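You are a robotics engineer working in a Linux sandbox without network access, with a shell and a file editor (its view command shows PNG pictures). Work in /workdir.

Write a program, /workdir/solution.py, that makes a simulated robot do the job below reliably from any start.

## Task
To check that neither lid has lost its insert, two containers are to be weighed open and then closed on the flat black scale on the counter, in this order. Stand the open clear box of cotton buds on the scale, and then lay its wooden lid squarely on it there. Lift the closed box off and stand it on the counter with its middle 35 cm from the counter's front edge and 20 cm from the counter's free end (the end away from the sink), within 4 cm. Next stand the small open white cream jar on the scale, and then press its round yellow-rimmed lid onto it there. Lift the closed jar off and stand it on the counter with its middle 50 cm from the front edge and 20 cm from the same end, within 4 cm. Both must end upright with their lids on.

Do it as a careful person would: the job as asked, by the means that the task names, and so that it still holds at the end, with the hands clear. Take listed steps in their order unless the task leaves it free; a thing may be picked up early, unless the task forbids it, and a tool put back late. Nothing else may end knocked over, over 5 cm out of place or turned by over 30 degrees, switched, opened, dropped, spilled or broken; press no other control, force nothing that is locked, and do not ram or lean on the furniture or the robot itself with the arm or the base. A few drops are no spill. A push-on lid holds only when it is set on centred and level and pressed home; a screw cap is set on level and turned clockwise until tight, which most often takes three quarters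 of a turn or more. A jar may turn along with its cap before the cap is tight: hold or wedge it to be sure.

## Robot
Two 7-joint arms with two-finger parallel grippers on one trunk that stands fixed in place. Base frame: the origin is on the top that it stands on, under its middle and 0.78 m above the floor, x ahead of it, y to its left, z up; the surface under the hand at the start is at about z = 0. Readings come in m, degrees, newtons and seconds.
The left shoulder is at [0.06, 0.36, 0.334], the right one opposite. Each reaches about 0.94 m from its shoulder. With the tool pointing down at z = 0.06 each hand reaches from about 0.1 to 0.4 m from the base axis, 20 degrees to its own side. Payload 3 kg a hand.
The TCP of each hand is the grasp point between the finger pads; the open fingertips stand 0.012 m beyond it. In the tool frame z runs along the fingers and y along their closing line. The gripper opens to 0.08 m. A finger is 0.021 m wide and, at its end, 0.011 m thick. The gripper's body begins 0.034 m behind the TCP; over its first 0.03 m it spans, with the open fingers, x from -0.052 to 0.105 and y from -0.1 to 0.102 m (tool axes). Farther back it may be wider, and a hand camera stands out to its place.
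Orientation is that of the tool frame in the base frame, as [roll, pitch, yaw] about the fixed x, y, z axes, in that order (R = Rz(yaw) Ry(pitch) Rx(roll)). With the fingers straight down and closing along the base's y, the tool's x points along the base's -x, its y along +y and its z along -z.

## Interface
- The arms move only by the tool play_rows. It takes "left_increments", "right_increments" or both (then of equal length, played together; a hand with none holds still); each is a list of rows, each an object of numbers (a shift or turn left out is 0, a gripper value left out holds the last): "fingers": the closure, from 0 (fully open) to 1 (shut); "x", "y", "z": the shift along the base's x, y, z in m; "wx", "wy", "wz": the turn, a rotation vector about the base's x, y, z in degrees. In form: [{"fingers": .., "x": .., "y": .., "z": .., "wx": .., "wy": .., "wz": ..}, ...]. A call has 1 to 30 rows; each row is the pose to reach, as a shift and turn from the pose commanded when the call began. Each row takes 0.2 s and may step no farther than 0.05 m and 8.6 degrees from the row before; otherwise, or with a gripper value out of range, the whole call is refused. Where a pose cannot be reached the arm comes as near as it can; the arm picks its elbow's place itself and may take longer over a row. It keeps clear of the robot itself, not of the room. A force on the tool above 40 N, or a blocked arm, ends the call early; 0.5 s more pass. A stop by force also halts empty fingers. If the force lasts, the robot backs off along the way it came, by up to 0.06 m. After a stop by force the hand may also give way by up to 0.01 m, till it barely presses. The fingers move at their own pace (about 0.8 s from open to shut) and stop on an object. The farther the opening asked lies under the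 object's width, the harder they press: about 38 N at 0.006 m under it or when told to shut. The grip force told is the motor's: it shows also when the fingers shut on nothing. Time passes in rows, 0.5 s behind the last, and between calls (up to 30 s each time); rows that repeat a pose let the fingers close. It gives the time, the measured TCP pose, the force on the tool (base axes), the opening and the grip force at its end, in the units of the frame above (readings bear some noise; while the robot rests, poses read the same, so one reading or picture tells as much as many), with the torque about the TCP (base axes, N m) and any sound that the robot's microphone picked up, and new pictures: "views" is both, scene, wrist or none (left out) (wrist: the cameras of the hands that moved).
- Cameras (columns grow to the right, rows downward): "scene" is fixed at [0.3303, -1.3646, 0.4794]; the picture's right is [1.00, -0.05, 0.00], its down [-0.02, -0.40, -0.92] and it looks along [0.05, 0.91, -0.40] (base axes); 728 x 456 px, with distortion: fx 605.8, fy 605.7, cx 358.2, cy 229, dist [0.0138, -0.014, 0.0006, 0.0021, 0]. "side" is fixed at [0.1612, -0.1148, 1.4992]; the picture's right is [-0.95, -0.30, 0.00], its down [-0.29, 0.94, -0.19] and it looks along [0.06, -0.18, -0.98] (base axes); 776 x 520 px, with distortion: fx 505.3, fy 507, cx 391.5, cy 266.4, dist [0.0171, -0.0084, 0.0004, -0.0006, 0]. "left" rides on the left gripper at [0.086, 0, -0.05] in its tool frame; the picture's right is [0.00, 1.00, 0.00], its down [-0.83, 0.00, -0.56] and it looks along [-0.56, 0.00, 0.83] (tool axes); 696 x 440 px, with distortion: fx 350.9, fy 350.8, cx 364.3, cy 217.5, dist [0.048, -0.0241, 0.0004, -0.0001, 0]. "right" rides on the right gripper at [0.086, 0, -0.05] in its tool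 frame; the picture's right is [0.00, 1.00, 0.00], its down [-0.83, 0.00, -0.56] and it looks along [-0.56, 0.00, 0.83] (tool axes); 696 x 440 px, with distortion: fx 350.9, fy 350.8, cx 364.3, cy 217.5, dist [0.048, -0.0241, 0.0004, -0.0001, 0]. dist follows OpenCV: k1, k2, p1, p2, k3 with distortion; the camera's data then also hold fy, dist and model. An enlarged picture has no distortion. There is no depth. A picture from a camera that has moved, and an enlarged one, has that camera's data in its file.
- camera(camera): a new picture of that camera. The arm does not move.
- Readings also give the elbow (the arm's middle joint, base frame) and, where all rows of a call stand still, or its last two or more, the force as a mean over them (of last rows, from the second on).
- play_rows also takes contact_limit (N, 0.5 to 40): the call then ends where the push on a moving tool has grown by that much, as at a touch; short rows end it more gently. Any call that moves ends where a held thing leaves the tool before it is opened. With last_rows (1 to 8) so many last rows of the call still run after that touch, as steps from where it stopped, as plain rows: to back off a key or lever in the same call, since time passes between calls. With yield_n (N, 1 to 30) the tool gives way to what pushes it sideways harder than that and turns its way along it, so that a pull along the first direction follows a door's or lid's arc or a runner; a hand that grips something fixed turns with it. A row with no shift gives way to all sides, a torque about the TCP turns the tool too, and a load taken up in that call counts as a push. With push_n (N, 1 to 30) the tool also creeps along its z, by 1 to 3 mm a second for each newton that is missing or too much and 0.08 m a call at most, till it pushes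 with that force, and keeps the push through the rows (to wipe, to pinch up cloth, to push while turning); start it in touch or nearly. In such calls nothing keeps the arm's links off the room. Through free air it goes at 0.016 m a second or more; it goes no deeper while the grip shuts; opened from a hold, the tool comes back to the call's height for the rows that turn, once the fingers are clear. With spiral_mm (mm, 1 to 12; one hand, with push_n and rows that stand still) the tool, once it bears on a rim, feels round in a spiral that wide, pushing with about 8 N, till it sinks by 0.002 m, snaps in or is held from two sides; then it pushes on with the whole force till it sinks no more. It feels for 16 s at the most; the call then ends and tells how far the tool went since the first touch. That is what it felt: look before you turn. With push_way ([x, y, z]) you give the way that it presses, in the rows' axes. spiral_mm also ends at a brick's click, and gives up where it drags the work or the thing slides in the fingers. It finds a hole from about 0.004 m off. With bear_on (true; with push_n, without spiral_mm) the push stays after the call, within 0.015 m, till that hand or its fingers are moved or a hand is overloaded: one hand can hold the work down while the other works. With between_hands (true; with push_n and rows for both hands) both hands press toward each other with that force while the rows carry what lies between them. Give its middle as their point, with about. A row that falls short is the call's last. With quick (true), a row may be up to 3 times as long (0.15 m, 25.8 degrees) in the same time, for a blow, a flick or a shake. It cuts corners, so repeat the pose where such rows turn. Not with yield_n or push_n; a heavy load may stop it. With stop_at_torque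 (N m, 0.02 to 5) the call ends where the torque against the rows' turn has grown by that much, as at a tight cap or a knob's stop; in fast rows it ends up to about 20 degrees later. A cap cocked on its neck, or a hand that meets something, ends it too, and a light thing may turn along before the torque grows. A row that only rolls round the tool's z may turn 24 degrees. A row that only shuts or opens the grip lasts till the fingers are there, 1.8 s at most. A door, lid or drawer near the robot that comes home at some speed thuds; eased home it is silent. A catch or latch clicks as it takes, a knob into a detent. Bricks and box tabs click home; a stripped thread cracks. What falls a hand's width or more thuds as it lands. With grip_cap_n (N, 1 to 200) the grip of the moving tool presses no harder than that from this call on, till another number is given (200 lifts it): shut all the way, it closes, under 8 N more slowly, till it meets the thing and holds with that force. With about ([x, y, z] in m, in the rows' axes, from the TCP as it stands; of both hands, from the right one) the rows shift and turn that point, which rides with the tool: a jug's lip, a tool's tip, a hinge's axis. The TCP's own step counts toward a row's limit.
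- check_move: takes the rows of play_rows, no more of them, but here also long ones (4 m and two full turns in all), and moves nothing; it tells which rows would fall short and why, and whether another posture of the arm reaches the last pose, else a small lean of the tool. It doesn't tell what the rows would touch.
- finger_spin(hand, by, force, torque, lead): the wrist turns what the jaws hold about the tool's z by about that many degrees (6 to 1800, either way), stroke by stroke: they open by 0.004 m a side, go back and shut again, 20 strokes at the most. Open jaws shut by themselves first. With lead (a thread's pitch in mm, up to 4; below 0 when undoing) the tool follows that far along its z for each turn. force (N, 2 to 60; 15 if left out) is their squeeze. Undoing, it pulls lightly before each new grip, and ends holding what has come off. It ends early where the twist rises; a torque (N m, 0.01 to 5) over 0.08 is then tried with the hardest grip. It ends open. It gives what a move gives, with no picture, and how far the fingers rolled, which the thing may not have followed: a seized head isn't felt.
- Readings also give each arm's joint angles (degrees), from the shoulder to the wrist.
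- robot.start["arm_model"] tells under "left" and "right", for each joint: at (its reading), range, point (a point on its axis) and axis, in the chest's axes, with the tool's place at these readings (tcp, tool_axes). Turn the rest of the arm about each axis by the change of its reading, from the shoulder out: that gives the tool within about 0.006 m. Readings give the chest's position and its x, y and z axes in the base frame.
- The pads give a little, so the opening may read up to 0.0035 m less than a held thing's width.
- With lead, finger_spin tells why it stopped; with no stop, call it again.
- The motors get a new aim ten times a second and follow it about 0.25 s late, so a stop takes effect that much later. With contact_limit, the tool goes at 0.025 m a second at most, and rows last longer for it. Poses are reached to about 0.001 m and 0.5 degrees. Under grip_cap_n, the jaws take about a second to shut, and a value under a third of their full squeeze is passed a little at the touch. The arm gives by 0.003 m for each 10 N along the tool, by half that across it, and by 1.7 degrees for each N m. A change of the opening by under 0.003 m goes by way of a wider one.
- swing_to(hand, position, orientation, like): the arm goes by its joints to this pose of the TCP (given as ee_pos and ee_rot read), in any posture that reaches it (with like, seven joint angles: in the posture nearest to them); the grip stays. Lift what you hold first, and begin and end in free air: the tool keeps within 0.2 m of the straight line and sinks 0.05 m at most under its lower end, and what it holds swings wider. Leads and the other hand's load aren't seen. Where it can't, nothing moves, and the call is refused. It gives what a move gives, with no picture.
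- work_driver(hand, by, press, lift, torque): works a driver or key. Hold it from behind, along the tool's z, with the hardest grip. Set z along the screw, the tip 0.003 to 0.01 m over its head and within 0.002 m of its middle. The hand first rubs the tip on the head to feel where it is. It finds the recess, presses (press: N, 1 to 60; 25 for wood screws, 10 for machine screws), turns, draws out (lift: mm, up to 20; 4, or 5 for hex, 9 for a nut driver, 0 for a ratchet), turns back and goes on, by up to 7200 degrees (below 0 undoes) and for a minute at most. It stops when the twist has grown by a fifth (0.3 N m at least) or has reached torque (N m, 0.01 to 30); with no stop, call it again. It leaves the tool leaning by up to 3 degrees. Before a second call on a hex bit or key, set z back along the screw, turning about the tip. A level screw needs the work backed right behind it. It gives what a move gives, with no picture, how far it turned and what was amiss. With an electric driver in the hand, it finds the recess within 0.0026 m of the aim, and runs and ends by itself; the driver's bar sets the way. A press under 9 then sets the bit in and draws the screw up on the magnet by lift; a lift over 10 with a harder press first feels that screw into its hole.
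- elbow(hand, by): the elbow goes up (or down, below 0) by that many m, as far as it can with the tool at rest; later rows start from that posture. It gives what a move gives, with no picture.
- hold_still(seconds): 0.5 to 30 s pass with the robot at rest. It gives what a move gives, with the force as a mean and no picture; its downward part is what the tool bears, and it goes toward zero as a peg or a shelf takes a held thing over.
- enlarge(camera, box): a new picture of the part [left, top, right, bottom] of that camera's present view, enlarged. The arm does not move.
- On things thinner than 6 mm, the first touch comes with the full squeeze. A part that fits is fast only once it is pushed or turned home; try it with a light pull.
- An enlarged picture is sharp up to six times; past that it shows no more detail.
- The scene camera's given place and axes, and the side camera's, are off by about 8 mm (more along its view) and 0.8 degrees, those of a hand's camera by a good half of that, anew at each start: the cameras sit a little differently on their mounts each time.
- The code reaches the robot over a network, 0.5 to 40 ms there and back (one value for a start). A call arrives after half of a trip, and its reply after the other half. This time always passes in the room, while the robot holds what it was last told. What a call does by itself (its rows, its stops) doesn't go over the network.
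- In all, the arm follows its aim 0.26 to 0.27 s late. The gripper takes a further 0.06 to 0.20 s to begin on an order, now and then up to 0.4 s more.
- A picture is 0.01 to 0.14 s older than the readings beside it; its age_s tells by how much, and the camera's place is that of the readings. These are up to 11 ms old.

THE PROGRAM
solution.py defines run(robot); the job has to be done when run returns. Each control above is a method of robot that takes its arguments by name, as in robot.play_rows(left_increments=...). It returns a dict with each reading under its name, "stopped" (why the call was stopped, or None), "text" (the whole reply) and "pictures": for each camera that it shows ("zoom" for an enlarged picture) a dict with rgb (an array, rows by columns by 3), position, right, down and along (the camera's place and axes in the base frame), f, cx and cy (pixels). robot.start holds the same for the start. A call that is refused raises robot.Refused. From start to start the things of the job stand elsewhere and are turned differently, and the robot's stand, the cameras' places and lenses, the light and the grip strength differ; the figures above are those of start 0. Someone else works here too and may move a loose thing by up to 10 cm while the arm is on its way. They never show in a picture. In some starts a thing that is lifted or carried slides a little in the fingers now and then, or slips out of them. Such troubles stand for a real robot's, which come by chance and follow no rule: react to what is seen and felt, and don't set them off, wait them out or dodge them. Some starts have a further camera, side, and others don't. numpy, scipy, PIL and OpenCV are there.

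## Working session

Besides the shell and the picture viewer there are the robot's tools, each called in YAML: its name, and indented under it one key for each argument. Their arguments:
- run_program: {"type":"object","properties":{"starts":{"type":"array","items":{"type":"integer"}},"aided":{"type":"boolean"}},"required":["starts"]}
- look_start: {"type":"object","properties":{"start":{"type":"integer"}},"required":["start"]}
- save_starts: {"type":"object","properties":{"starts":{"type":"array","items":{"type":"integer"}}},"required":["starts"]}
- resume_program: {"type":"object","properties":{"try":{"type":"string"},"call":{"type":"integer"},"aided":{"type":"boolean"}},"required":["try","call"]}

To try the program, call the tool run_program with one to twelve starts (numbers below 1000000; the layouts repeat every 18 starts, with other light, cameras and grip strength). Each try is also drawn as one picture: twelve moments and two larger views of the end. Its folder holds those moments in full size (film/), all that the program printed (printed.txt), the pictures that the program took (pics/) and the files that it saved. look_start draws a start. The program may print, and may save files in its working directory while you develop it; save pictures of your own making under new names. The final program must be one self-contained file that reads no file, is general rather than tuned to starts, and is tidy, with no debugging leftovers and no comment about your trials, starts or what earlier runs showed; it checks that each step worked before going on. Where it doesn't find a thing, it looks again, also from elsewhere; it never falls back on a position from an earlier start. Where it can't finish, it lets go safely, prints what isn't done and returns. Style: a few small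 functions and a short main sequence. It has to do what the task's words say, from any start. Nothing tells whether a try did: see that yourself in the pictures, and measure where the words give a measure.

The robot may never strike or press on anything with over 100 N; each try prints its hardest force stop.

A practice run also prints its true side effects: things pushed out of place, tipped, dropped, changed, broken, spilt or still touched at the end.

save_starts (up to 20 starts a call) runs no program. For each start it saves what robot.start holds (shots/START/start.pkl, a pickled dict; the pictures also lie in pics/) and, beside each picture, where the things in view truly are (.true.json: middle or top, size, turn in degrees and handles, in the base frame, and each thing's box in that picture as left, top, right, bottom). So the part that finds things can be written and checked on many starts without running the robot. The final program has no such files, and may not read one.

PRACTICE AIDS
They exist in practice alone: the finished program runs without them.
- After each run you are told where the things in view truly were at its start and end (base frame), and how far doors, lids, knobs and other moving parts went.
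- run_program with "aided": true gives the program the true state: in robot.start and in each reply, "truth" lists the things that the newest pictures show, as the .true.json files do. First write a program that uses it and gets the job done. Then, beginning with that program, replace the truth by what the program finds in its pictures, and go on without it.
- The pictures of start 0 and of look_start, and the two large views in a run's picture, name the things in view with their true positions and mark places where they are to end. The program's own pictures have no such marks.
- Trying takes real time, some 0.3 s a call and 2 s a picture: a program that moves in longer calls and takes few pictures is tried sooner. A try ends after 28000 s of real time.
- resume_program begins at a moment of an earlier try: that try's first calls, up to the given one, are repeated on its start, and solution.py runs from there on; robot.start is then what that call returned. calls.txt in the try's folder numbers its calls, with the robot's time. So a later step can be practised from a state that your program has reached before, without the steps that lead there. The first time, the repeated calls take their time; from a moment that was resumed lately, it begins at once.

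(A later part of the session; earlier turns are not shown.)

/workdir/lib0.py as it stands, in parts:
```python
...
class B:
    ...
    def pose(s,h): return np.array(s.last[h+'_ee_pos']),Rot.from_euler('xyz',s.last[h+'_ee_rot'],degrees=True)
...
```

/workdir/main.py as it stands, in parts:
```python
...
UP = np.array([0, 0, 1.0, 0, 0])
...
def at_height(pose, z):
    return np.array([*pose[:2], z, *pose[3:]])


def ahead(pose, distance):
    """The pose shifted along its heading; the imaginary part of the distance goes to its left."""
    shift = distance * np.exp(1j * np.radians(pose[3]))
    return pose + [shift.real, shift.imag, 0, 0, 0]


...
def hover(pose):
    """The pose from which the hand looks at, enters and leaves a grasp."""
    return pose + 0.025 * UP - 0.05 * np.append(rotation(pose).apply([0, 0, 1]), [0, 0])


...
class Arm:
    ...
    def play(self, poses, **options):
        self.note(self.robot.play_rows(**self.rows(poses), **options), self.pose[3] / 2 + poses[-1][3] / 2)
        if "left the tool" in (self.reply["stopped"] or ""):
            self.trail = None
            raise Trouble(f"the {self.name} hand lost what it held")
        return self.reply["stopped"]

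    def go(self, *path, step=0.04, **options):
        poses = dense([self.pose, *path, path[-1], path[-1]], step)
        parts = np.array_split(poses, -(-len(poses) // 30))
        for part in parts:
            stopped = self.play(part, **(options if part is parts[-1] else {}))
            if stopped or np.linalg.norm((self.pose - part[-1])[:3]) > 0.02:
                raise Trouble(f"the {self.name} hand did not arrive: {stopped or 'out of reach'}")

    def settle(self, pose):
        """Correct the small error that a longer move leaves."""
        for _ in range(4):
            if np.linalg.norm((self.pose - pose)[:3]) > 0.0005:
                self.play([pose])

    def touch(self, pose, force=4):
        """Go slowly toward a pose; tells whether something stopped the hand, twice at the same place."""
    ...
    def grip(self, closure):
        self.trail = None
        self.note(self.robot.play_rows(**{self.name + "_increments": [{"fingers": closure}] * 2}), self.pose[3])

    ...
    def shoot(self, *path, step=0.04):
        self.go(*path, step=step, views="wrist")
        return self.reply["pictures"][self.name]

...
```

```bash
cd /workdir; head -32 runs/024_start108/printed.txt | cut -c1-150
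```

```text
offset (1.5, 1)
push [2.5 0.1 6.1] [-0.3, 0.2, 3.9] [-0.09, 0.08, 0.01] [('jar', [0.1, -0.1], 0), ('lid', [2.1, -0.1], 0)]
push [ 0.7 -1.6  6.2] [0.1, 0.2, 3.5] [0.08, 0.0, -0.04] [('jar', [-0.9, -0.1], 0), ('lid', [0.1, -1.1], 0)]
push [ 1.1 -0.5  5.7] [-0.5, 0.1, 7.6] [-0.09, 0.19, 0.02] [('jar', [-0.9, -0.1], 0), ('lid', [1.1, -0.1], 1)]
push [ 0.1 -2.2  4.5] [-0.3, 0.2, 1.9] [0.05, 0.03, 0.0] [('jar', [-0.9, -0.1], 0), ('lid', [0.1, -2.1], 0)]
push [-0.8 -0.8  0.1] [0.0, -0.7, 3.0] [-0.01, -0.01, -0.02] [('jar', [-0.9, -0.1], 0), ('lid', [-0.9, -1.1], 0)]
sunk
offset (-3, 0)
push [-2.6  0.2  4.6] [1.2, 0.4, 2.4] [-0.07, -0.1, -0.01] [('jar', [-0.9, -1.1], 0), ('lid', [-2.9, -0.1], 0)]
push [-0.4 -1.   0.1] [-0.5, -0.3, 3.4] [0.02, -0.02, 0.0] [('jar', [-0.9, -1.1], 0), ('lid', [-0.9, -1.1], 0)]
sunk
offset (0, 3)
push [0.2 1.8 4.6] [1.1, 0.3, 5.0] [-0.08, 0.15, -0.01] [('jar', [-0.9, -1.1], 0), ('lid', [0.1, 1.9], 0)]
push [-0.9  0.8  4.7] [-0.6, 1.3, 4.0] [-0.05, -0.1, 0.01] [('jar', [0.1, -2.1], 0), ('lid', [-0.9, 0.9], 0)]
push [ 1.3 -0.7  4.4] [-0.1, 0.2, 3.7] [-0.13, -0.05, -0.02] [('jar', [0.1, -2.1], 0), ('lid', [1.1, -0.1], 0)]
push [ 3.  -2.7  4.6] [-0.3, 0.1, 3.9] [-0.02, 0.07, -0.02] [('jar', [0.1, -2.1], 0), ('lid', [3.1, -3.1], 0)]
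push [ 1.9 -3.1  4.4] [0.2, 0.0, 3.9] [0.13, 0.0, -0.02] [('jar', [0.1, -1.1], 0), ('lid', [2.1, -3.1], 0)]
push [ 2.7 -1.6  4.3] [-0.5, 0.5, 4.7] [-0.09, 0.08, 0.02] [('jar', [1.1, -2.1], 0), ('lid', [2.1, -1.1], 0)]
push [ 2.  -3.3  4.3] [-1.3, -0.8, 4.4] [0.04, 0.04, 0.03] [('jar', [1.1, -1.1], 0), ('lid', [2.1, -3.1], 0)]
push [ 1.  -2.   0.3] [0.1, -0.5, 2.4] [-0.03, -0.05, 0.01] [('jar', [1.1, -2.1], 0), ('lid', [1.1, -2.1], 1)]
sunk
offset (0, -3)
push [-0.1 -3.4  6.5] [-0.2, 0.5, 3.1] [0.1, 0.06, -0.02] [('jar', [0.1, -1.1], 0), ('lid', [0.1, -4.1], 0)]
push [-0.3 -2.8  6.3] [-0.4, -0.6, 4.1] [0.14, 0.05, 0.03] [('jar', [0.1, -1.1], 0), ('lid', [0.1, -3.1], 0)]
push [-1.1 -1.8  6.6] [-1.1, -0.7, 3.3] [0.0, -0.07, 0.01] [('jar', [0.1, -2.1], 0), ('lid', [-0.9, -2.1], 1)]
push [ 0.3 -2.5  2.4] [-0.4, 0.8, 3.7] [0.03, 0.07, 0.03] [('jar', [0.1, -2.1], 0), ('lid', [1.1, -2.1], 0)]
sunk
offset (3, 0)
push [ 3.3 -0.8  6.6] [-0.9, 0.0, 3.9] [0.05, 0.1, -0.01] [('jar', [0.1, -2.1], 0), ('lid', [3.1, -1.1], 0)]
push [ 1.8 -0.5  6.6] [0.0, -0.5, 2.8] [-0.04, 0.11, 0.02] [('jar', [1.1, -3.1], 0), ('lid', [2.1, -0.1], 0)]
push [ 1.1 -1.5  6.3] [0.7, 0.0, 4.3] [-0.1, 0.09, 0.01] [('jar', [1.1, -3.1], 0), ('lid', [1.1, -1.1], 1)]
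push [ 0.2 -2.9  6.3] [-0.5, 0.3, 3.0] [-0.11, -0.03, -0.02] [('jar', [2.1, -3.1], 0), ('lid', [0.1, -3.1], 1)]
```

```bash
cd /workdir; cat > exp.py <<'E'

np.set_printoptions(precision=4, suppress=True, linewidth=200)
def tip(pose, edge, lean, hang=0.015):
    """The pose leaned back about the held lid's front edge."""
    moved = complex(edge, -hang) * (1 - np.exp(-1j * np.radians(lean)))
    return ahead(pose, moved.real) + [0, 0, moved.imag, 0, -lean]
def run(robot):
    arm = Arm(robot, "right"); seated = np.array(SEATED, float); S0 = seated.copy()
    def say(tag):
        T = [(t['name'][-3:], ((np.array(t['centre'][:2]) - S0[:2]) * 1e3).round(1).tolist(), t['tilt']) for t in arm.reply.get('truth') or [] if (t['name'] == 'body butter jar' or (t['name'] == 'lid' and t['size'][0] > 0.05) if K else 'cotton bud box' in t['name'])]
        print(tag, ((arm.pose - S0)[:3] * 1e3).round(1), arm.reply['right_contact_force'], T or '')
    edge, sign, lean, low = (0.033, 1, 7, 0.003) if K else (0.041, -1, 4, 0.0013)
    for off in OFFS:
        s = ahead(seated, off / 1e3)
        first = tip(ahead(s, 0.003 * sign), edge, lean)
        arm.go(at_height(arm.pose, S0[2] + 0.012), first + 0.009 * UP); arm.settle(first + 0.009 * UP)
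        met = arm.touch(first + low * UP); say(f'{off} in {met}')
        end = ahead(s, -0.003 * sign) + low * UP
        arm.go(tip(end, edge, lean), tip(end, edge, lean), ahead(end, 0.0005 * sign), step=0.001) if 0 else None
        arm.play([*np.linspace(arm.pose, tip(end, edge, lean), 5)[1:], *np.linspace(tip(end, edge, lean), ahead(end, 0.0005 * sign), 6)])
        arm.play([at_height(arm.pose, arm.pose[2])] * 8, push_n=4, views='wrist'); say('     push')
        if arm.pose[2] < S0[2] + 0.002: seated[:2] = arm.pose[:2]
        else: print('FAILED'); seated[:2] = [t['centre'][:2] for t in arm.reply['truth'] if t['name'] == ('body butter jar' if K else 'cotton bud box')][0]
    arm.touch(seated - 0.007 * UP, 12 if K else 4); print(arm.snapped)
    arm.grip(0); arm.shoot(hover(arm.pose)); say('end')
E
(cat main.py; echo "K=1; SEATED=[0.2749,-0.5849,0.0812,-30,0]; OFFS=[0,1.5,-1.5,1.5j,-1.5j,2.5,-2.5,2.5j,-2.5j,2+2j,2-2j,-2+2j,-2-2j,0,0]"; cat exp.py) > solution.py
```

```text
(no output)
```

resume_program:
  try: "018_start108"
  call: 126
  aided: true

```text
start 108: the program ran to its end; ended at 432 s after 95 calls; force stops 0; side effects: none; picture: runs/025_start108/film.png
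truly, at the start (base frame, m): cotton bud box middle [0.472, -0.376, 0.02], turned -174.0 degrees; bathroom scale pan top [0.27, -0.572, 0.024], turned 0.0 degrees; cotton bud box lid middle [0.625, -0.608, 0.006], turned -57.0 degrees; bathroom counter top [0.32, -0.215, 0.0], turned 0.0 degrees; body butter jar middle [0.138, -0.136, 0.025], turned 95.0 degrees; soap pump middle [0.414, -0.08, 0.165], slid to -0.0 (shut 0.0, open 0.016); soap pump collar middle [0.43, -0.08, 0.076], turned 0.0 degrees; tilting mirror glass middle [0.6, 0.03, 0.19], turned to 0.0 degrees (shut 0.0, open 40.0); soap dispenser middle [0.43, -0.08, 0.068], turned 0.0 degrees; stand mirror middle [0.6, 0.03, 0.097], turned 0.0 degrees; lid middle [0.61, -0.29, 0.202], turned -90.0 degrees; tumbler middle [0.5, -0.2, 0.046], turned -90.0 degrees; cotton bud middle [0.474, -0.402, 0.006], turned -175.0 degrees; toothpaste tube middle [0.63, -0.15, 0.083], turned -90.0 degrees; cotton bud middle [0.476, -0.396, 0.006], turned -175.0 degrees; cotton bud middle [0.472, -0.391, 0.006], turned -174.0 degrees
truly, at the end (base frame, m): cotton bud box middle [0.289, -0.848, 0.02], turned -136.0 degrees; cotton bud box lid middle [0.288, -0.846, 0.042], turned -136.0 degrees; bathroom counter top [0.32, -0.215, 0.0], turned 0.0 degrees; body butter jar middle [0.247, -0.57, 0.049], turned 110.0 degrees; lid middle [0.247, -0.57, 0.072], turned 2.0 degrees; bathroom scale middle [0.27, -0.59, 0.012], turned 0.0 degrees; ceiling light switch middle [0.51, 0.609, 0.427], turned to 7.0 degrees (shut -7.0, open 7.0); cotton bud middle [0.271, -0.829, 0.006], turned -136.0 degrees; cotton bud middle [0.273, -0.834, 0.006], turned -136.0 degrees; cotton bud middle [0.28, -0.836, 0.006], turned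 -137.0 degrees; cotton bud middle [0.282, -0.841, 0.006], turned -137.0 degrees; cotton bud middle [0.285, -0.847, 0.006], turned -137.0 degrees; cotton bud middle [0.292, -0.848, 0.006], turned -137.0 degrees; cotton bud middle [0.294, -0.854, 0.006], turned -136.0 degrees; toothbrush middle [0.34, -0.29, 0.008], turned 8.0 degrees; mirror light switch middle [0.56, 0.609, 0.427], turned to 7.0 degrees (shut -7.0, open 7.0)
truly, parts that move: soap pump slides from 0 (shut) to 16 (open) mm: -0 at the start, -0 to -0 on the way, -0 at the end; tilting mirror glass turns from 0 (shut) to 40 (open) degrees: 0 at the start, 0 to 0 on the way, 0 at the end; ceiling light switch turns from -7 (shut) to 7 (open) degrees: 7 at the start, 7 to 7 on the way, 7 at the end; mirror light switch turns from -7 (shut) to 7 (open) degrees: 7 at the start, 7 to 7 on the way, 7 at the end
[('jar', [-4.9, 2.9], 7), ('lid', [-1.9, 1.9], 7)]
     push [-6.5  5.5  0.9] [-0.1, 0.5, 2.7] [('jar', [-6.9, 5.9], 0), ('lid', [-6.9, 5.9], 0)]
(-0-1.5j) in False [-2.5  1.5  6.7] [0.3, 0.5, -1.0] [('jar', [-5.9, 3.9], 7), ('lid', [-3.9, 1.9], 7)]
     push [-8.7  5.   1. ] [-0.1, -0.7, 2.0] [('jar', [-8.9, 4.9], 0), ('lid', [-8.9, 4.9], 0)]
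2.5 in False [-2.2  0.8  7.2] [0.3, 0.3, -0.8] [('jar', [-5.9, 2.9], 7), ('lid', [-2.9, 1.9], 7)]
     push [-8.7  4.6  1. ] [-0.5, -0.6, 2.4] [('jar', [-8.9, 4.9], 0), ('lid', [-8.9, 4.9], 0)]
-2.5 in False [-7.3  3.4  6.6] [-0.2, 0.5, -2.1] [('jar', [-10.9, 4.9], 7), ('lid', [-7.9, 3.9], 7)]
     push [-12.5   6.6   0.8] [-1.0, -0.5, -0.2] [('jar', [-12.9, 6.9], 0), ('lid', [-12.9, 6.9], 0)]
2.5j in False [-6.5  5.8  7.7] [-0.7, 0.2, -1.4] [('jar', [-9.9, 7.9], 7), ('lid', [-7.9, 6.9], 7)]
     push [-13.5  10.5   1.1] [0.5, -0.4, 3.6] [('jar', [-12.9, 10.9], 0), ('lid', [-12.9, 10.9], 0)]
(-0-2.5j) in False [-10.1   6.3   6.6] [-0.9, -0.8, -1.1] [('jar', [-13.9, 8.9], 7), ('lid', [-11.9, 6.9], 8)]
     push [-15.7   9.1   0.8] [-0.9, 0.5, 1.9] [('jar', [-15.9, 8.9], 0), ('lid', [-15.9, 8.9], 0)]
(2+2j) in False [-9.   7.3  6.4] [-0.3, -0.5, -1.7] [('jar', [-12.9, 8.9], 7), ('lid', [-9.9, 7.9], 7)]
     push [-15.4  10.8   0.8] [-0.7, 0.6, 1.1] [('jar', [-15.9, 10.9], 0), ('lid', [-15.9, 10.9], 0)]
(2-2j) in False [-10.4   5.1   7.2] [-0.1, 0.0, -1.8] [('jar', [-13.9, 6.9], 7), ('lid', [-11.9, 5.9], 7)]
     push [-16.6   8.4   0.8] [0.0, 0.6, 4.0] [('jar', [-16.9, 8.9], 0), ('lid', [-16.9, 8.9], 0)]
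(-2+2j) in False [-12.5   7.7   8.3] [0.6, 0.9, -3.0] [('jar', [-15.9, 9.9], 7), ('lid', [-13.9, 7.9], 7)]
     push [-18.8  11.9   0.9] [-1.2, 0.9, 6.8] [('jar', [-18.9, 11.9], 0), ('lid', [-18.9, 11.9], 0)]
(-2-2j) in False [-17.3   7.9   7.3] [-0.6, -1.0, -1.6] [('jar', [-20.9, 9.9], 7), ('lid', [-18.9, 8.9], 7)]
     push [-22.8  12.7   1. ] [-0.2, -1.0, 0.9] [('jar', [-22.9, 12.9], 0), ('lid', [-22.9, 12.9], 0)]
0 in False [-18.5   9.6   7.5] [-0.4, 0.4, -2.7] [('jar', [-21.9, 11.9], 7), ('lid', [-19.9, 9.9], 7)]
     push [-26.   13.7   1.1] [-0.5, 0.6, 5.3] [('jar', [-25.9, 13.9], 0), ('lid', [-25.9, 13.9], 0)]
0 in False [-21.4  10.7   6.8] [0.2, -0.1, -1.1] [('jar', [-24.9, 12.9], 7), ('lid', [-22.9, 10.9], 7)]
     push [-27.7  14.1   1. ] [0.0, 0.1, 5.7] [('jar', [-27.9, 13.9], 0), ('lid', [-27.9, 13.9], 0)]
True
end [-29.8  15.   74.4] [-0.1, 0.2, 0.0] [('jar', [-27.9, 14.9], 0), ('lid', [-27.9, 14.9], 0)]
```

```bash
cd /workdir; head -8 runs/025_start108/printed.txt | cut -c1-150
```

```text
0 in False [ 3.9 -2.3  7.7] [0.1, 0.4, -0.5] [('jar', [-0.9, -0.1], 0), ('lid', [3.1, -2.1], 7)]
     push [-1.3  0.9  0.7] [-0.9, 1.0, 4.1] [('jar', [-1.9, 0.9], 0), ('lid', [-1.9, 0.9], 0)]
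1.5 in False [ 3.9 -2.3  6.3] [-0.2, -0.1, -2.2] [('jar', [0.1, -0.1], 7), ('lid', [3.1, -2.1], 7)]
     push [-1.8  0.8  0.8] [-0.2, 0.7, 4.0] [('jar', [-1.9, 0.9], 0), ('lid', [-1.9, 0.9], 0)]
-1.5 in False [ 1.3 -0.4  7.5] [0.1, -0.3, -2.2] [('jar', [-1.9, 1.9], 7), ('lid', [0.1, -0.1], 7)]
     push [-5.4  2.4  0.8] [-0.7, -0.4, 2.7] [('jar', [-5.9, 2.9], 0), ('lid', [-5.9, 2.9], 0)]
1.5j in False [-0.9  1.1  6.2] [-0.2, 0.7, -2.6] [('jar', [-4.9, 2.9], 7), ('lid', [-1.9, 1.9], 7)]
     push [-6.5  5.5  0.9] [-0.1, 0.5, 2.7] [('jar', [-6.9, 5.9], 0), ('lid', [-6.9, 5.9], 0)]
```

```bash
cd /workdir && ls && wc -l main.py main_v5.py exp.py shim.py && cat exp.py
```

```text
data.py
exp.py
geo.py
lay.py
lib0.py
main.py
main_v1.py
main_v2.py
main_v3.py
main_v4.py
main_v5.py
mont.py
per.py
pics
runs
shim.py
shots
sl.sh
solution.py
st.py
start0
summ.py
sv.py
t1.py
t10.py
t11.py
t12.py
t13.py
t14.py
t15.py
t16.py
t17.py
t18.py
t19.py
t2.py
t20.py
t21.py
t22.py
t23.py
t3.py
t4.py
t5.py
t6.py
t7.py
t8.py
t9.py
v
variant.py
vd.py
vf.py
   936 main.py
   925 main_v5.py
    25 exp.py
    78 shim.py
  1964 total

np.set_printoptions(precision=4, suppress=True, linewidth=200)
def tip(pose, edge, lean, hang=0.015):
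    """The pose leaned back about the held lid's front edge."""
    moved = complex(edge, -hang) * (1 - np.exp(-1j * np.radians(lean)))
    return ahead(pose, moved.real) + [0, 0, moved.imag, 0, -lean]
def run(robot):
    arm = Arm(robot, "right"); seated = np.array(SEATED, float); S0 = seated.copy()
    def say(tag):
        T = [(t['name'][-3:], ((np.array(t['centre'][:2]) - S0[:2]) * 1e3).round(1).tolist(), t['tilt']) for t in arm.reply.get('truth') or [] if (t['name'] == 'body butter jar' or (t['name'] == 'lid' and t['size'][0] > 0.05) if K else 'cotton bud box' in t['name'])]
        print(tag, ((arm.pose - S0)[:3] * 1e3).round(1), arm.reply['right_contact_force'], T or '')
    edge, sign, lean, low = (0.033, 1, 7, 0.003) if K else (0.041, -1, 4, 0.0013)
    for off in OFFS:
        s = ahead(seated, off / 1e3)
        first = tip(ahead(s, 0.003 * sign), edge, lean)
        arm.go(at_height(arm.pose, S0[2] + 0.012), first + 0.009 * UP); arm.settle(first + 0.009 * UP)
        met = arm.touch(first + low * UP); say(f'{off} in {met}')
        end = ahead(s, -0.003 * sign) + low * UP
        arm.go(tip(end, edge, lean), tip(end, edge, lean), ahead(end, 0.0005 * sign), step=0.001) if 0 else None
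        arm.play([*np.linspace(arm.pose, tip(end, edge, lean), 5)[1:], *np.linspace(tip(end, edge, lean), ahead(end, 0.0005 * sign), 6)])
        arm.play([at_height(arm.pose, arm.pose[2])] * 8, push_n=4, views='wrist'); say('     push')
        if arm.pose[2] < S0[2] + 0.002: seated[:2] = arm.pose[:2]
        else: print('FAILED'); seated[:2] = [t['centre'][:2] for t in arm.reply['truth'] if t['name'] == ('body butter jar' if K else 'cotton bud box')][0]
    arm.touch(seated - 0.007 * UP, 12 if K else 4); print(arm.snapped)
    arm.grip(0); arm.shoot(hover(arm.pose)); say('end')
```

```bash
cd /workdir && sed -n 1,480p main.py
```

```text
"""Weigh a box of cotton buds and a cream jar, open and closed, and stand them at their places.

A hand's pose is [x, y, z, heading, lean]: its camera looks along the heading, and a positive lean
points the fingers that way. A thing's place is [x, y, height of its underside, yaw].
Lengths are in m and angles in degrees.
"""
import warnings
from collections import namedtuple
from contextlib import suppress
from itertools import product

import cv2
import numpy as np
from scipy import ndimage, spatial
from scipy.spatial.transform import Rotation

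# A level outline: half length, half width (None for a circle) and height above the underside.
Ring = namedtuple("Ring", "a b z")
# body: the thing's size; mark: the patch that it is known by; least: the match that counts as found.
Kind = namedtuple("Kind", "body mark least")
KINDS = {
    "scale": Kind(Ring(0.15, 0.15, 0.024), Ring(0.15, 0.15, 0.024), 0.55),
    "box": Kind(Ring(0.045, 0.035, 0.04), Ring(0.036, 0.03, 0.006), 0.55),
    "wooden lid": Kind(Ring(0.046, 0.036, 0.011), Ring(0.046, 0.036, 0.011), 0.38),
    "jar": Kind(Ring(0.032, None, 0.049), Ring(0.031, None, 0.047), 0.35),
    "yellow lid": Kind(Ring(0.036, None, 0.01), Ring(0.036, None, 0.01), 0.33),
}
OUTLINES = {
    "box": [Ring(0.0443, 0.0344, 0.002), Ring(0.0443, 0.0344, 0.04)],
    "wooden lid": [Ring(0.0453, 0.0353, 0.0043), Ring(0.0453, 0.0353, 0.011)],
    "cream": [Ring(0.031, None, 0.049)],
    "jar": [Ring(0.031, None, 0.008), Ring(0.032, None, 0.049)],
    "yellow lid": [Ring(0.0346, None, 0.001), Ring(0.0346, None, 0.0087), Ring(0.0331, None, 0.01)],
}
# The TCP lies z above the underside and off the middle by ahead (see ahead()); gap is the width that
# is held, and turn the heading's angle to the thing's length. A thing's first grip is its best.
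Grip = namedtuple("Grip", "z ahead leans gap turn", defaults=[0])
GRIPS = {
    "box": [Grip(0.022, 0, (0, 15, -15), 0.0695),
            *(Grip(0.03, wall, (0, 15, -15), 0.001, turn)
              for wall, turn in ((0.044j, 90), (-0.044j, 90), (0.034j, 0), (-0.034j, 0)))],
    "wooden lid": [Grip(0.016, 0, (0,), 0.071)],
    "jar": [Grip(0.036, 0, (0, 15, -15, -25, -35, -45), 0.063),
            Grip(0.043, 0, (0, 10, -10, 20, -20, 30, -30, 40, -40, -50, -60), 0.063)],
    "yellow lid": [Grip(0.0145, 0, (0,), 0.071)],
}
PRESSES = [Grip(0.024, 0, (0, 15), 0), Grip(0.024, -0.022, (15, 30, 45), 0)]
# seat: the shut lid's underside above the container's; snap: the last bit of its way, that takes force;
# steer: a step off the rim, toward where it bears (a lid that plugs in steps away);
# grip: on the closed container; goal: from the front edge and the free end.
Pair = namedtuple("Pair", "container lid seat snap steer grip goal")
PAIRS = (
    # The loose wooden lid overhangs, so the closed box is taken by its end, from under the lid.
    Pair("box", "wooden lid", 0.0357, 0, -0.0018, Grip(0.0185, 0.0405, (-50,), 0.0695), (0.35, 0.20)),
    Pair("jar", "yellow lid", 0.043, 0.0017, 0.0018, Grip(0.046, 0, (0, 15, -15), 0.071), (0.50, 0.20)),
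)
SEATS = {pair.lid: pair.seat for pair in PAIRS}
# What a thing may come to lean on when it slips from the fingers.
PROPS = [(name, "scale") for name in GRIPS] + [(pair.lid, pair.container) for pair in PAIRS]
NUDGE = Grip(0.016, 0, (0,), 0)
Plan = namedtuple("Plan", "arm grip way grasp carry")
SCALE_TOP = KINDS["scale"].body.z
CRUISE = 0.30
CELL = 0.005
UP = np.array([0, 0, 1.0, 0, 0])
COMPASS = [np.array([np.cos(angle), np.sin(angle), 0, 0]) for angle in np.radians(range(0, 360, 15))]
ROW, COLUMN = np.mgrid[:440, :696]
FINGERS = (ROW > 290) & (abs(COLUMN - 364) > 90) & (abs(COLUMN - 364) < 1.3 * ROW - 160)


class Trouble(Exception):
    """A step did not go as planned."""


# ---------------------------------------------------------------- seeing

def grid(x0, x1, y0, y1, step, z):
    return np.stack(np.meshgrid(np.arange(x0, x1, step), np.arange(y0, y1, step), [z],
                                indexing="ij"), -1)[:, :, 0]


def ramp(value, zero, one):
    return np.clip((value - zero) / (one - zero), 0, 1)


def blur(image, sigma):
    return cv2.GaussianBlur(np.ascontiguousarray(image), (0, 0), sigma)


def depth_in(ring, x, y, yaw):
    """How far points, given from the ring's middle, lie inside it."""
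    if ring.b is None:
        return ring.a - np.hypot(x, y)
    turned = (x + 1j * y) * np.exp(-1j * np.radians(yaw))
    return np.minimum(ring.a - abs(turned.real), ring.b - abs(turned.imag))


def around(place, reach):
    return place[0] - reach, place[0] + reach, place[1] - reach, place[1] + reach


class Picture:
    """A hand camera's picture, with the counter's colour scaled to 1."""

    def __init__(self, data, white, shift):
        self.rgb = data["rgb"].astype(np.float32) / white
        self.axes = np.array([data["right"], data["down"], data["along"]])
        self.place = data["position"] + shift @ self.axes
        self.f, self.centre, self.dist = data["f"], np.array([data["cx"], data["cy"]]), data["dist"]

    def project(self, points):
        seen = (points - self.place) @ self.axes.T
        xy = seen[..., :2] / np.maximum(seen[..., 2:], 1e-3)
        r2 = np.minimum((xy ** 2).sum(-1, keepdims=True), 2.5)
        return xy * (1 + self.dist[0] * r2 + self.dist[1] * r2 ** 2) * self.f + self.centre

    def sample(self, pixels, hide=FINGERS):
        rgb = np.where(hide[..., None], np.float32("nan"), self.rgb)
        return cv2.remap(rgb, pixels.astype(np.float32), None, cv2.INTER_LINEAR, borderValue=(np.nan,) * 3)

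    def plan_view(self, points):
        return self.sample(self.project(points))


def counter_colour(shots):
    pixels = np.concatenate([shot["rgb"][:280:4, ::4].reshape(-1, 3) for shot in shots])
    grey = pixels.mean(1)
    return np.median(pixels[grey >= np.median(grey)], 0).astype(np.float32)


def mount_shift(shots):
    """How far the camera sits from its given place, from where it sees the open, dark fingertips."""
    light = np.max([blur(shot["rgb"].max(2), 0.8) for shot in shots], 0)
    dark = FINGERS & (light < np.percentile(light[300:, 100:600], [4, 50]) @ [0.45, 0.55])
    labels, count = ndimage.label(ndimage.binary_opening(dark, iterations=2))
    if count < 2:
        raise Trouble("the fingertips are not seen")
    boxes = ndimage.find_objects(labels)
    left, right = sorted((boxes[i] for i in np.argsort(np.bincount(labels.ravel())[1:])[-2:]),
                         key=lambda box: box[1].start)
    corners = np.array([[left[1].stop, left[0].start], [right[1].start, right[0].start]]) - 0.5
    xy = (corners - [shots[0]["cx"], shots[0]["cy"]]) / shots[0]["f"]
    xy /= 1 + shots[0]["dist"][0] * (xy ** 2).sum(1, keepdims=True)
    return np.array([0, 0.034, 0.103]) - np.append(xy.mean(0), 1) * 0.08 / (xy[1, 0] - xy[0, 0])


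def likeness(name, view):
    """How much each pixel of a plan view looks like the named thing, from 0 to about 1.

    The box is known by the stripes of its buds; there the number is complex, at twice their yaw.
    """
    if name == "box":
        grey = view.mean(-1)
        slope = np.dot(np.stack(np.gradient(blur(grey, 0.5) - blur(grey, 1.3)), -1), [1, 1j])
        stripes = (slope / (abs(slope) + 0.006)) ** 2
        return -stripes / 0.6 * ramp(blur(grey, 1.5), 0.18, 0.33)
    r, g, b = np.moveaxis(blur(view, 0.6), -1, 0) + 0.02
    warm, red = (r - b) / r, (r - g) / r
    hue, cream = red / np.maximum(warm, 0.1), warm - 3 * abs(red - warm / 3)
    return {"scale": ramp(g, 0.55, 0.35),
            "wooden lid": ramp(warm, 0.2, 0.45) * ramp(hue, 0.24, 0.32),
            "yellow lid": ramp(warm, 0.25, 0.6) * ramp(hue, 0.4, 0.32),
            "jar": ramp(cream, 0.01, 0.08) * ramp(warm, 0.4, 0.3) * ramp(g, 0.3, 0.5)}[name]


def match(name, pictures, area, z):
    """Score and place of the best match for a thing whose underside is at z."""
    mark, step, band = KINDS[name].mark, {"scale": 0.004, "box": 0.0015}.get(name, 0.002), 0.012
    points = grid(*area, step, z + mark.z)
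    cue = np.nanmean([likeness(name, picture.plan_view(points)) for picture in pictures], 0)
    reach = int((np.hypot(mark.a, mark.b or 0) + 2 * band) / step)
    x, y = np.mgrid[-reach:reach + 1, -reach:reach + 1] * step
    found = []
    for yaw in range(-90, 90, 6) if mark.b and mark.b != mark.a else [0]:
        depth = depth_in(mark, x, y, yaw)
        inside = (depth > 0) & (depth < (0.011 if name == "yellow lid" else 1))
        border = (depth > -band) & ~inside
        turned = cue * np.exp(-2j * np.radians(yaw) * (name == "box"))
        kernel = inside / inside.sum() - border / border.sum()
        score = cv2.filter2D(np.nan_to_num(turned.real).astype(np.float32), -1, kernel)
        found.append((score.max(), np.array([*points.reshape(-1, 3)[score.argmax(), :2], z, yaw])))
    return max(found, key=lambda item: item[0])


def detect(name, pictures, area, heights, demand=1.0):
    score, place = max((match(name, pictures, area, z) for z in heights), key=lambda item: item[0])
    return place if score > demand * KINDS[name].least else None


def outline_points(rings, place=(0, 0, 0, 0)):
    """Points all round the rings of a thing at this place."""
    circle = np.exp(2j * np.pi * np.arange(48) / 48)
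    square = np.array([1, 1 + 1j, 1j, -1 + 1j, -1, -1 - 1j, -1j, 1 - 1j])
    points = [(p.real, p.imag, ring.z) for ring in rings
              for p in (ring.a * circle if ring.b is None else ring.a * square.real + 1j * ring.b * square.imag)]
    return Rotation.from_euler("z", place[3], True).apply(points) + place[:3]


def contrast(outline, rgb, on_scale):
    """A measure of colour that is higher inside the named outline than around it."""
    r, g, b = np.moveaxis(rgb, -1, 0)
    if outline == "box":
        return np.minimum(g, 0.4) if on_scale else 6 * (g - r) - g
    return g if outline == "jar" else r - b


def fit(picture, outline, place, free_z=False):
    """Refine a place so that the thing's outline lies on the picture's edges; also the share that does."""
    rings = OUTLINES[outline]
    slack = np.array([0.001, 0.001, 0.001 * free_z, 1.0 * bool(rings[0].b)])
    offsets = np.arange(-30, 30.1, 0.25)

    def hull(change):
        return spatial.ConvexHull(picture.project(outline_points(rings, place + change * slack)))

    def outside(change, pixels):
        sides = hull(change).equations
        return pixels @ sides[:, :2].T + sides[:, 2]

    for span in (7, 2, 1, 0.5):
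        shape = hull(np.zeros(4))
        corners = shape.points[np.append(shape.vertices, shape.vertices[0])]
        along = np.append(0, np.cumsum(np.linalg.norm(np.diff(corners, axis=0), axis=1)))
        spots = np.stack([np.interp(np.linspace(0, along[-1], 160), along, c) for c in corners.T], -1)
        outward = shape.equations[outside(np.zeros(4), spots).argmax(1), :2]
        rgb = picture.sample(spots[:, None] + offsets[:, None] * outward[:, None], hide=ROW < 0)
        profiles = contrast(outline, rgb, place[2] > SCALE_TOP / 2)
        drop = np.nan_to_num(-ndimage.gaussian_filter(profiles, (1, 5), order=(0, 1), mode="nearest"))
        # The edge of one bright bud must not outweigh those of two clear walls.
        edge = np.sqrt(drop.clip(0, np.percentile(drop.max(1), 30) if outline == "box" and span > 2 else 1))
        motion = np.array([-outside(change, spots).max(1) for change in np.eye(4)])
        changes = np.array(list(product(*(np.linspace(-span, span, 11) if s else [0] for s in slack))))
        index = np.round((changes @ motion - offsets[0]) * 4).astype(int).clip(0, len(offsets) - 1)
        best = edge[np.arange(len(spots)), index].sum(1).argmax()
        place = place + changes[best] * slack
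    close = drop[:, abs(offsets) < 5]
    return place, np.mean((abs(close.argmax(1) - close.shape[1] // 2) < 7) & (close.max(1) > 0))


def lock_on(picture, outline, starts, free_z):
    """The best fit that can be had from several rough places, and its share."""
    fits = [fit(picture, outline, fit(picture, outline, start, free_z)[0], free_z) for start in starts]
    return max(fits, key=lambda item: item[1])


def held_place(picture, name, gripped):
    """The place of a lid in the fingers; its height is the one it was gripped at, unless it has slid."""
    slid = fit(picture, name, gripped, free_z=True)[0]
    return slid if abs(slid[2] - gripped[2]) > 0.0012 else fit(picture, name, gripped)[0]


def counter_corner(pictures, scale):
    """x of the counter's front edge and y of its free end: the long lines that all views agree on."""
    points = grid(scale[0] - 0.6, scale[0] + 0.35, scale[1] - 0.8, scale[1] + 0.8, 0.003, 0)
    slopes = np.abs([np.gradient(blur(picture.plan_view(points).mean(-1), 1.5)) for picture in pictures])
    across, along = np.nan_to_num(np.nanmean(slopes, 0))
    x, y = points[:, 0, 0], points[0, :, 1]
    fronts = np.median(across[:, abs(y - scale[1]) < 0.45], 1) * (x < scale[0] - 0.17)
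    front = x[fronts.argmax()]
    ends = np.percentile(along[x > front], 35, 0) * (abs(y - scale[1]) > 0.17)
    if min(fronts.max(), ends.max()) < 0.004:
        raise Trouble("the counter's edges are not seen")
    return front, y[ends.argmax()]


def stereo_points(one, other, points):
    """Points above the counter, from two pictures that were taken side by side."""
    one, other = sorted((one, other), key=lambda picture: picture.place[1])
    a, b = (picture.plan_view(points).mean(-1) * 160 for picture in (one, other))
    matcher = cv2.StereoSGBM_create(-4, 64, 5, 200, 1600, 1, 31, 12, 60, 2)
    shift = matcher.compute(*(np.nan_to_num(view).clip(0, 255).astype(np.uint8) for view in (a, b))) / 16
    row, column = np.nonzero((shift > 3) & (abs(cv2.Sobel(blur(a, 1), -1, 1, 0)) > 16))
    shift = shift[row, column]
    alike = abs(a[row, column] - blur(b, 0.8)[row, np.round(column - shift).astype(int)]) < 25
    shift = shift * (points[0, 1, 1] - points[0, 0, 1])
    rise = shift / (shift + other.place[1] - one.place[1])
    return (points[row, column] + (one.place - points[row, column]) * rise[:, None])[alike]


def without_specks(mask, least):
    labels, count = ndimage.label(ndimage.binary_dilation(mask))
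    return mask & (np.bincount(labels[mask], minlength=count + 1)[labels] >= least)


def height_map(strips, cells):
    """How high things stand on each cell, where two pairs of pictures agree; the back wall is filled in."""
    x, y = cells[:, 0, 0], cells[0, :, 1]
    points = grid(x[0], x[-1] + 0.3, y[0] - 0.3, y[-1] + 0.3, 0.0022, 0)
    clouds = [stereo_points(*pair, points) for strip in strips for pair in zip(strip, strip[1:])]
    # Close to the trunk, what stands high is the moving arm itself.
    clouds = [cloud[(cloud[:, 0] > 0.2) | (cloud[:, 2] < 0.12)] for cloud in clouds]
    bins = [np.append(x, x[-1] + CELL) - CELL / 2, np.append(y, y[-1] + CELL) - CELL / 2, np.arange(0, 0.25, 0.01)]
    hits = [np.histogramdd(cloud, bins)[0] > 0 for cloud in clouds]
    solid = np.any(hits, 0) & (sum(ndimage.maximum_filter(hit, 3).astype(int) for hit in hits) >= 2)
    heights = (without_specks(solid, 12) * (bins[2][1:] * 1.1 + 0.005)).max(2)
    votes = sum(hit[:, :, 2:].sum((1, 2)) for hit in hits)
    farthest = np.nonzero(votes > 0.3 * votes.max())[0][-1]
    heights[np.argmax(votes * (x > x[farthest] - 0.03)):] = 1
    return heights


# ---------------------------------------------------------------- moving

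def rotation(poses):
    poses = np.asarray(poses, float)
    return Rotation.from_euler("yz", np.stack([180 - poses[..., 4], poses[..., 3]], -1), True)


def dense(path, step=0.04):
    """The poses along a path after its first, in steps that one row may take."""
    legs = []
    for a, b in zip(path, path[1:]):
        count = max(np.linalg.norm((b - a)[:3]) / step, np.linalg.norm((b - a)[3:]) / 7, 1)
        legs.append(np.linspace(a, b, int(np.ceil(count)) + 1)[1:])
    return np.concatenate(legs)


def at_height(pose, z):
    return np.array([*pose[:2], z, *pose[3:]])


def ahead(pose, distance):
    """The pose shifted along its heading; the imaginary part of the distance goes to its left."""
    shift = distance * np.exp(1j * np.radians(pose[3]))
    return pose + [shift.real, shift.imag, 0, 0, 0]


def seen_from(pose, place):
    """Where a place lies from a pose, as the distance that ahead() takes, and how far it is turned."""
    distance = complex(*(place[:2] - pose[:2])) / np.exp(1j * np.radians(pose[3]))
    return distance, (place[3] - pose[3] + 90) % 180 - 90


def squared(place, pose):
    """Fingers centre and square an oblong thing, so the pose that held it corrects a place near it."""
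    distance, turn = seen_from(pose, place)
    if abs(distance.imag) > 0.003 or abs(turn) > 3:
        return place
    return np.array([*ahead(pose, distance.real)[:2], place[2], place[3] - turn])


def hover(pose):
    """The pose from which the hand looks at, enters and leaves a grasp."""
    return pose + 0.025 * UP - 0.05 * np.append(rotation(pose).apply([0, 0, 1]), [0, 0])


def block(*spans):
    return np.array(list(product(*(np.linspace(a, b, int((b - a) / 0.025) + 2) for a, b in spans))))


HAND = np.concatenate([
    block((-0.011, 0.011), (0.04, 0.052), (-0.034, 0.012)),
    block((-0.011, 0.011), (-0.052, -0.04), (-0.034, 0.012)),
    block((-0.032, 0.032), (-0.102, 0.102), (-0.1, -0.034)),
    block((-0.052, 0.105), (-0.04, 0.04), (-0.09, -0.034)),
    block((-0.048, 0.048), (-0.048, 0.048), (-0.25, -0.11)),
])


class Arm:
    def __init__(self, robot, name):
        self.robot, self.name, self.side = robot, name, 1 if name == "left" else -1
        self.shoulder = np.add(robot.start["chest position"], robot.start["arm_model"][name]["point"][0])
        self.home = np.array([0.33, 0.38 * self.side, 0.48, 0, -34])
        self.white = self.shift = self.posture = self.trail = None
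        self.snapped = False
        self.note(robot.start, 0)

    def note(self, reply, heading):
        """Take over the readings, with the heading counted in the turn nearest to the given one."""
        self.reply, self.gap = reply, reply[self.name + "_finger_gap"]
        self.snapped |= "heard: snap" in reply["text"]
        self.turn = Rotation.from_euler("xyz", reply[self.name + "_ee_rot"], True)
        x, y, z = self.turn.as_matrix().T
        heading += (np.degrees(np.arctan2(-y[0], y[1])) - heading + 180) % 360 - 180
        self.pose = np.array([*reply[self.name + "_ee_pos"], heading, np.degrees(np.arctan2(-x[2], -z[2]))])

    def rows(self, poses):
        rows, last = [], np.zeros(3)
        for pose in poses:
            turn = (rotation(pose) * self.turn.inv()).as_rotvec(degrees=True)
            other_way = turn * (1 - 360 / max(np.linalg.norm(turn), 1))
            last = min(turn, other_way, key=lambda option: np.linalg.norm(option - last))
            rows.append(dict(zip(("x", "y", "z", "wx", "wy", "wz"), map(float, (*(pose - self.pose)[:3], *last)))))
        return {self.name + "_increments": rows}

    def reaches(self, path):
        return "short" not in self.robot.check_move(**self.rows(path))["text"]

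    def play(self, poses, **options):
        self.note(self.robot.play_rows(**self.rows(poses), **options), self.pose[3] / 2 + poses[-1][3] / 2)
        if "left the tool" in (self.reply["stopped"] or ""):
            self.trail = None
            raise Trouble(f"the {self.name} hand lost what it held")
        return self.reply["stopped"]

    def go(self, *path, step=0.04, **options):
        poses = dense([self.pose, *path, path[-1], path[-1]], step)
        parts = np.array_split(poses, -(-len(poses) // 30))
        for part in parts:
            stopped = self.play(part, **(options if part is parts[-1] else {}))
            if stopped or np.linalg.norm((self.pose - part[-1])[:3]) > 0.02:
                raise Trouble(f"the {self.name} hand did not arrive: {stopped or 'out of reach'}")

    def settle(self, pose):
        """Correct the small error that a longer move leaves."""
        for _ in range(4):
            if np.linalg.norm((self.pose - pose)[:3]) > 0.0005:
                self.play([pose])

    def touch(self, pose, force=4):
        """Go slowly toward a pose; tells whether something stopped the hand, twice at the same place."""
        for _ in range(4):
            start, poses = self.pose, dense([self.pose, pose], 0.002)
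            if not self.play([*poses[:-20:10], *poses[-20:]], contact_limit=force):
                return False
            if np.linalg.norm((self.pose - start)[:3]) < 0.001:
                break
        return True

    def grip(self, closure):
        self.trail = None
        self.note(self.robot.play_rows(**{self.name + "_increments": [{"fingers": closure}] * 2}), self.pose[3])

    def put_back(self):
        """Take the held thing back the way it came and set it down."""
        poses = dense(self.trail)
        self.go(*poses[np.linalg.norm((poses - self.pose)[:, :3], axis=1).argmin()::-1])
        self.touch(self.trail[0] - 0.003 * UP)
        self.grip(0)

    def rest_on(self, above):
        """Let the held thing down with a light push; gives the level direction in which it bears."""
        self.go(at_height(self.pose, max(above[2], self.pose[2] - 0.01)), above)
        self.settle(above)
        self.play([self.pose] * 14, push_n=4)
        about_x, about_y, _ = self.reply[self.name + "_ft_torque"]
        return np.array([-about_y, about_x]) / max(np.hypot(about_x, about_y), 0.01)

    def seat(self, pair, seated):
        """Steer the held lid off the rim by feel until it sinks in, and press it home."""
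        self.snapped, above, limit = False, seated + 0.009 * UP, seated[2] + 0.0014
        for _ in range(10):
            bearing = self.rest_on(above)
            # The lid may have slid in the fingers, so it also counts as home well under where it met the rim.
            limit = max(limit, self.pose[2] - 0.0035)
            if self.pose[2] < limit + pair.snap:
                met = self.touch(seated - 0.007 * UP, 12 if pair.snap else 4)
                if self.snapped or (met and seated[2] - 0.003 < self.pose[2] < limit):
                    return
            above[:2] = self.pose[:2] + pair.steer * bearing
        raise Trouble(f"the {pair.lid} does not go on")

    def shoot(self, *path, step=0.04):
        self.go(*path, step=step, views="wrist")
        return self.reply["pictures"][self.name]

    def picture(self, *path, step=0.04):
        return Picture(self.shoot(*path, step=step), self.white, self.shift)

    def azimuth(self, points):
        return np.degrees(np.arctan2(points[..., 1] - self.shoulder[1], points[..., 0] - self.shoulder[0]))

    def arc(self, a, b):
        """Poses after a, up to b, that keep their distance from the shoulder rather than cut past it."""
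        poses = np.linspace(a, b, 5)
        radius = np.linspace(*(np.linalg.norm(p[:2] - self.shoulder[:2]) for p in (a, b)), 5)
        angle = np.radians(np.linspace(self.azimuth(a), self.azimuth(b), 5))
        poses[:, :2] = self.shoulder[:2] + radius[:, None] * np.stack([np.cos(angle), np.sin(angle)], -1)
        return list(poses[1:])

    def over(self, pose):
        """The way from here to above a pose, at a height that clears everything on the counter."""
        start = at_height(self.pose, max(self.pose[2], CRUISE))
        return [start, *self.arc(start, at_height(pose, max(pose[2], CRUISE)))]

    def strain(self, room, path, load=None):
        """How near a path comes to things and to the arm's limits; infinite if it is not fit to try."""
        poses = dense([path[0], *path], 0.025)
        axes = rotation(poses).as_matrix()
```

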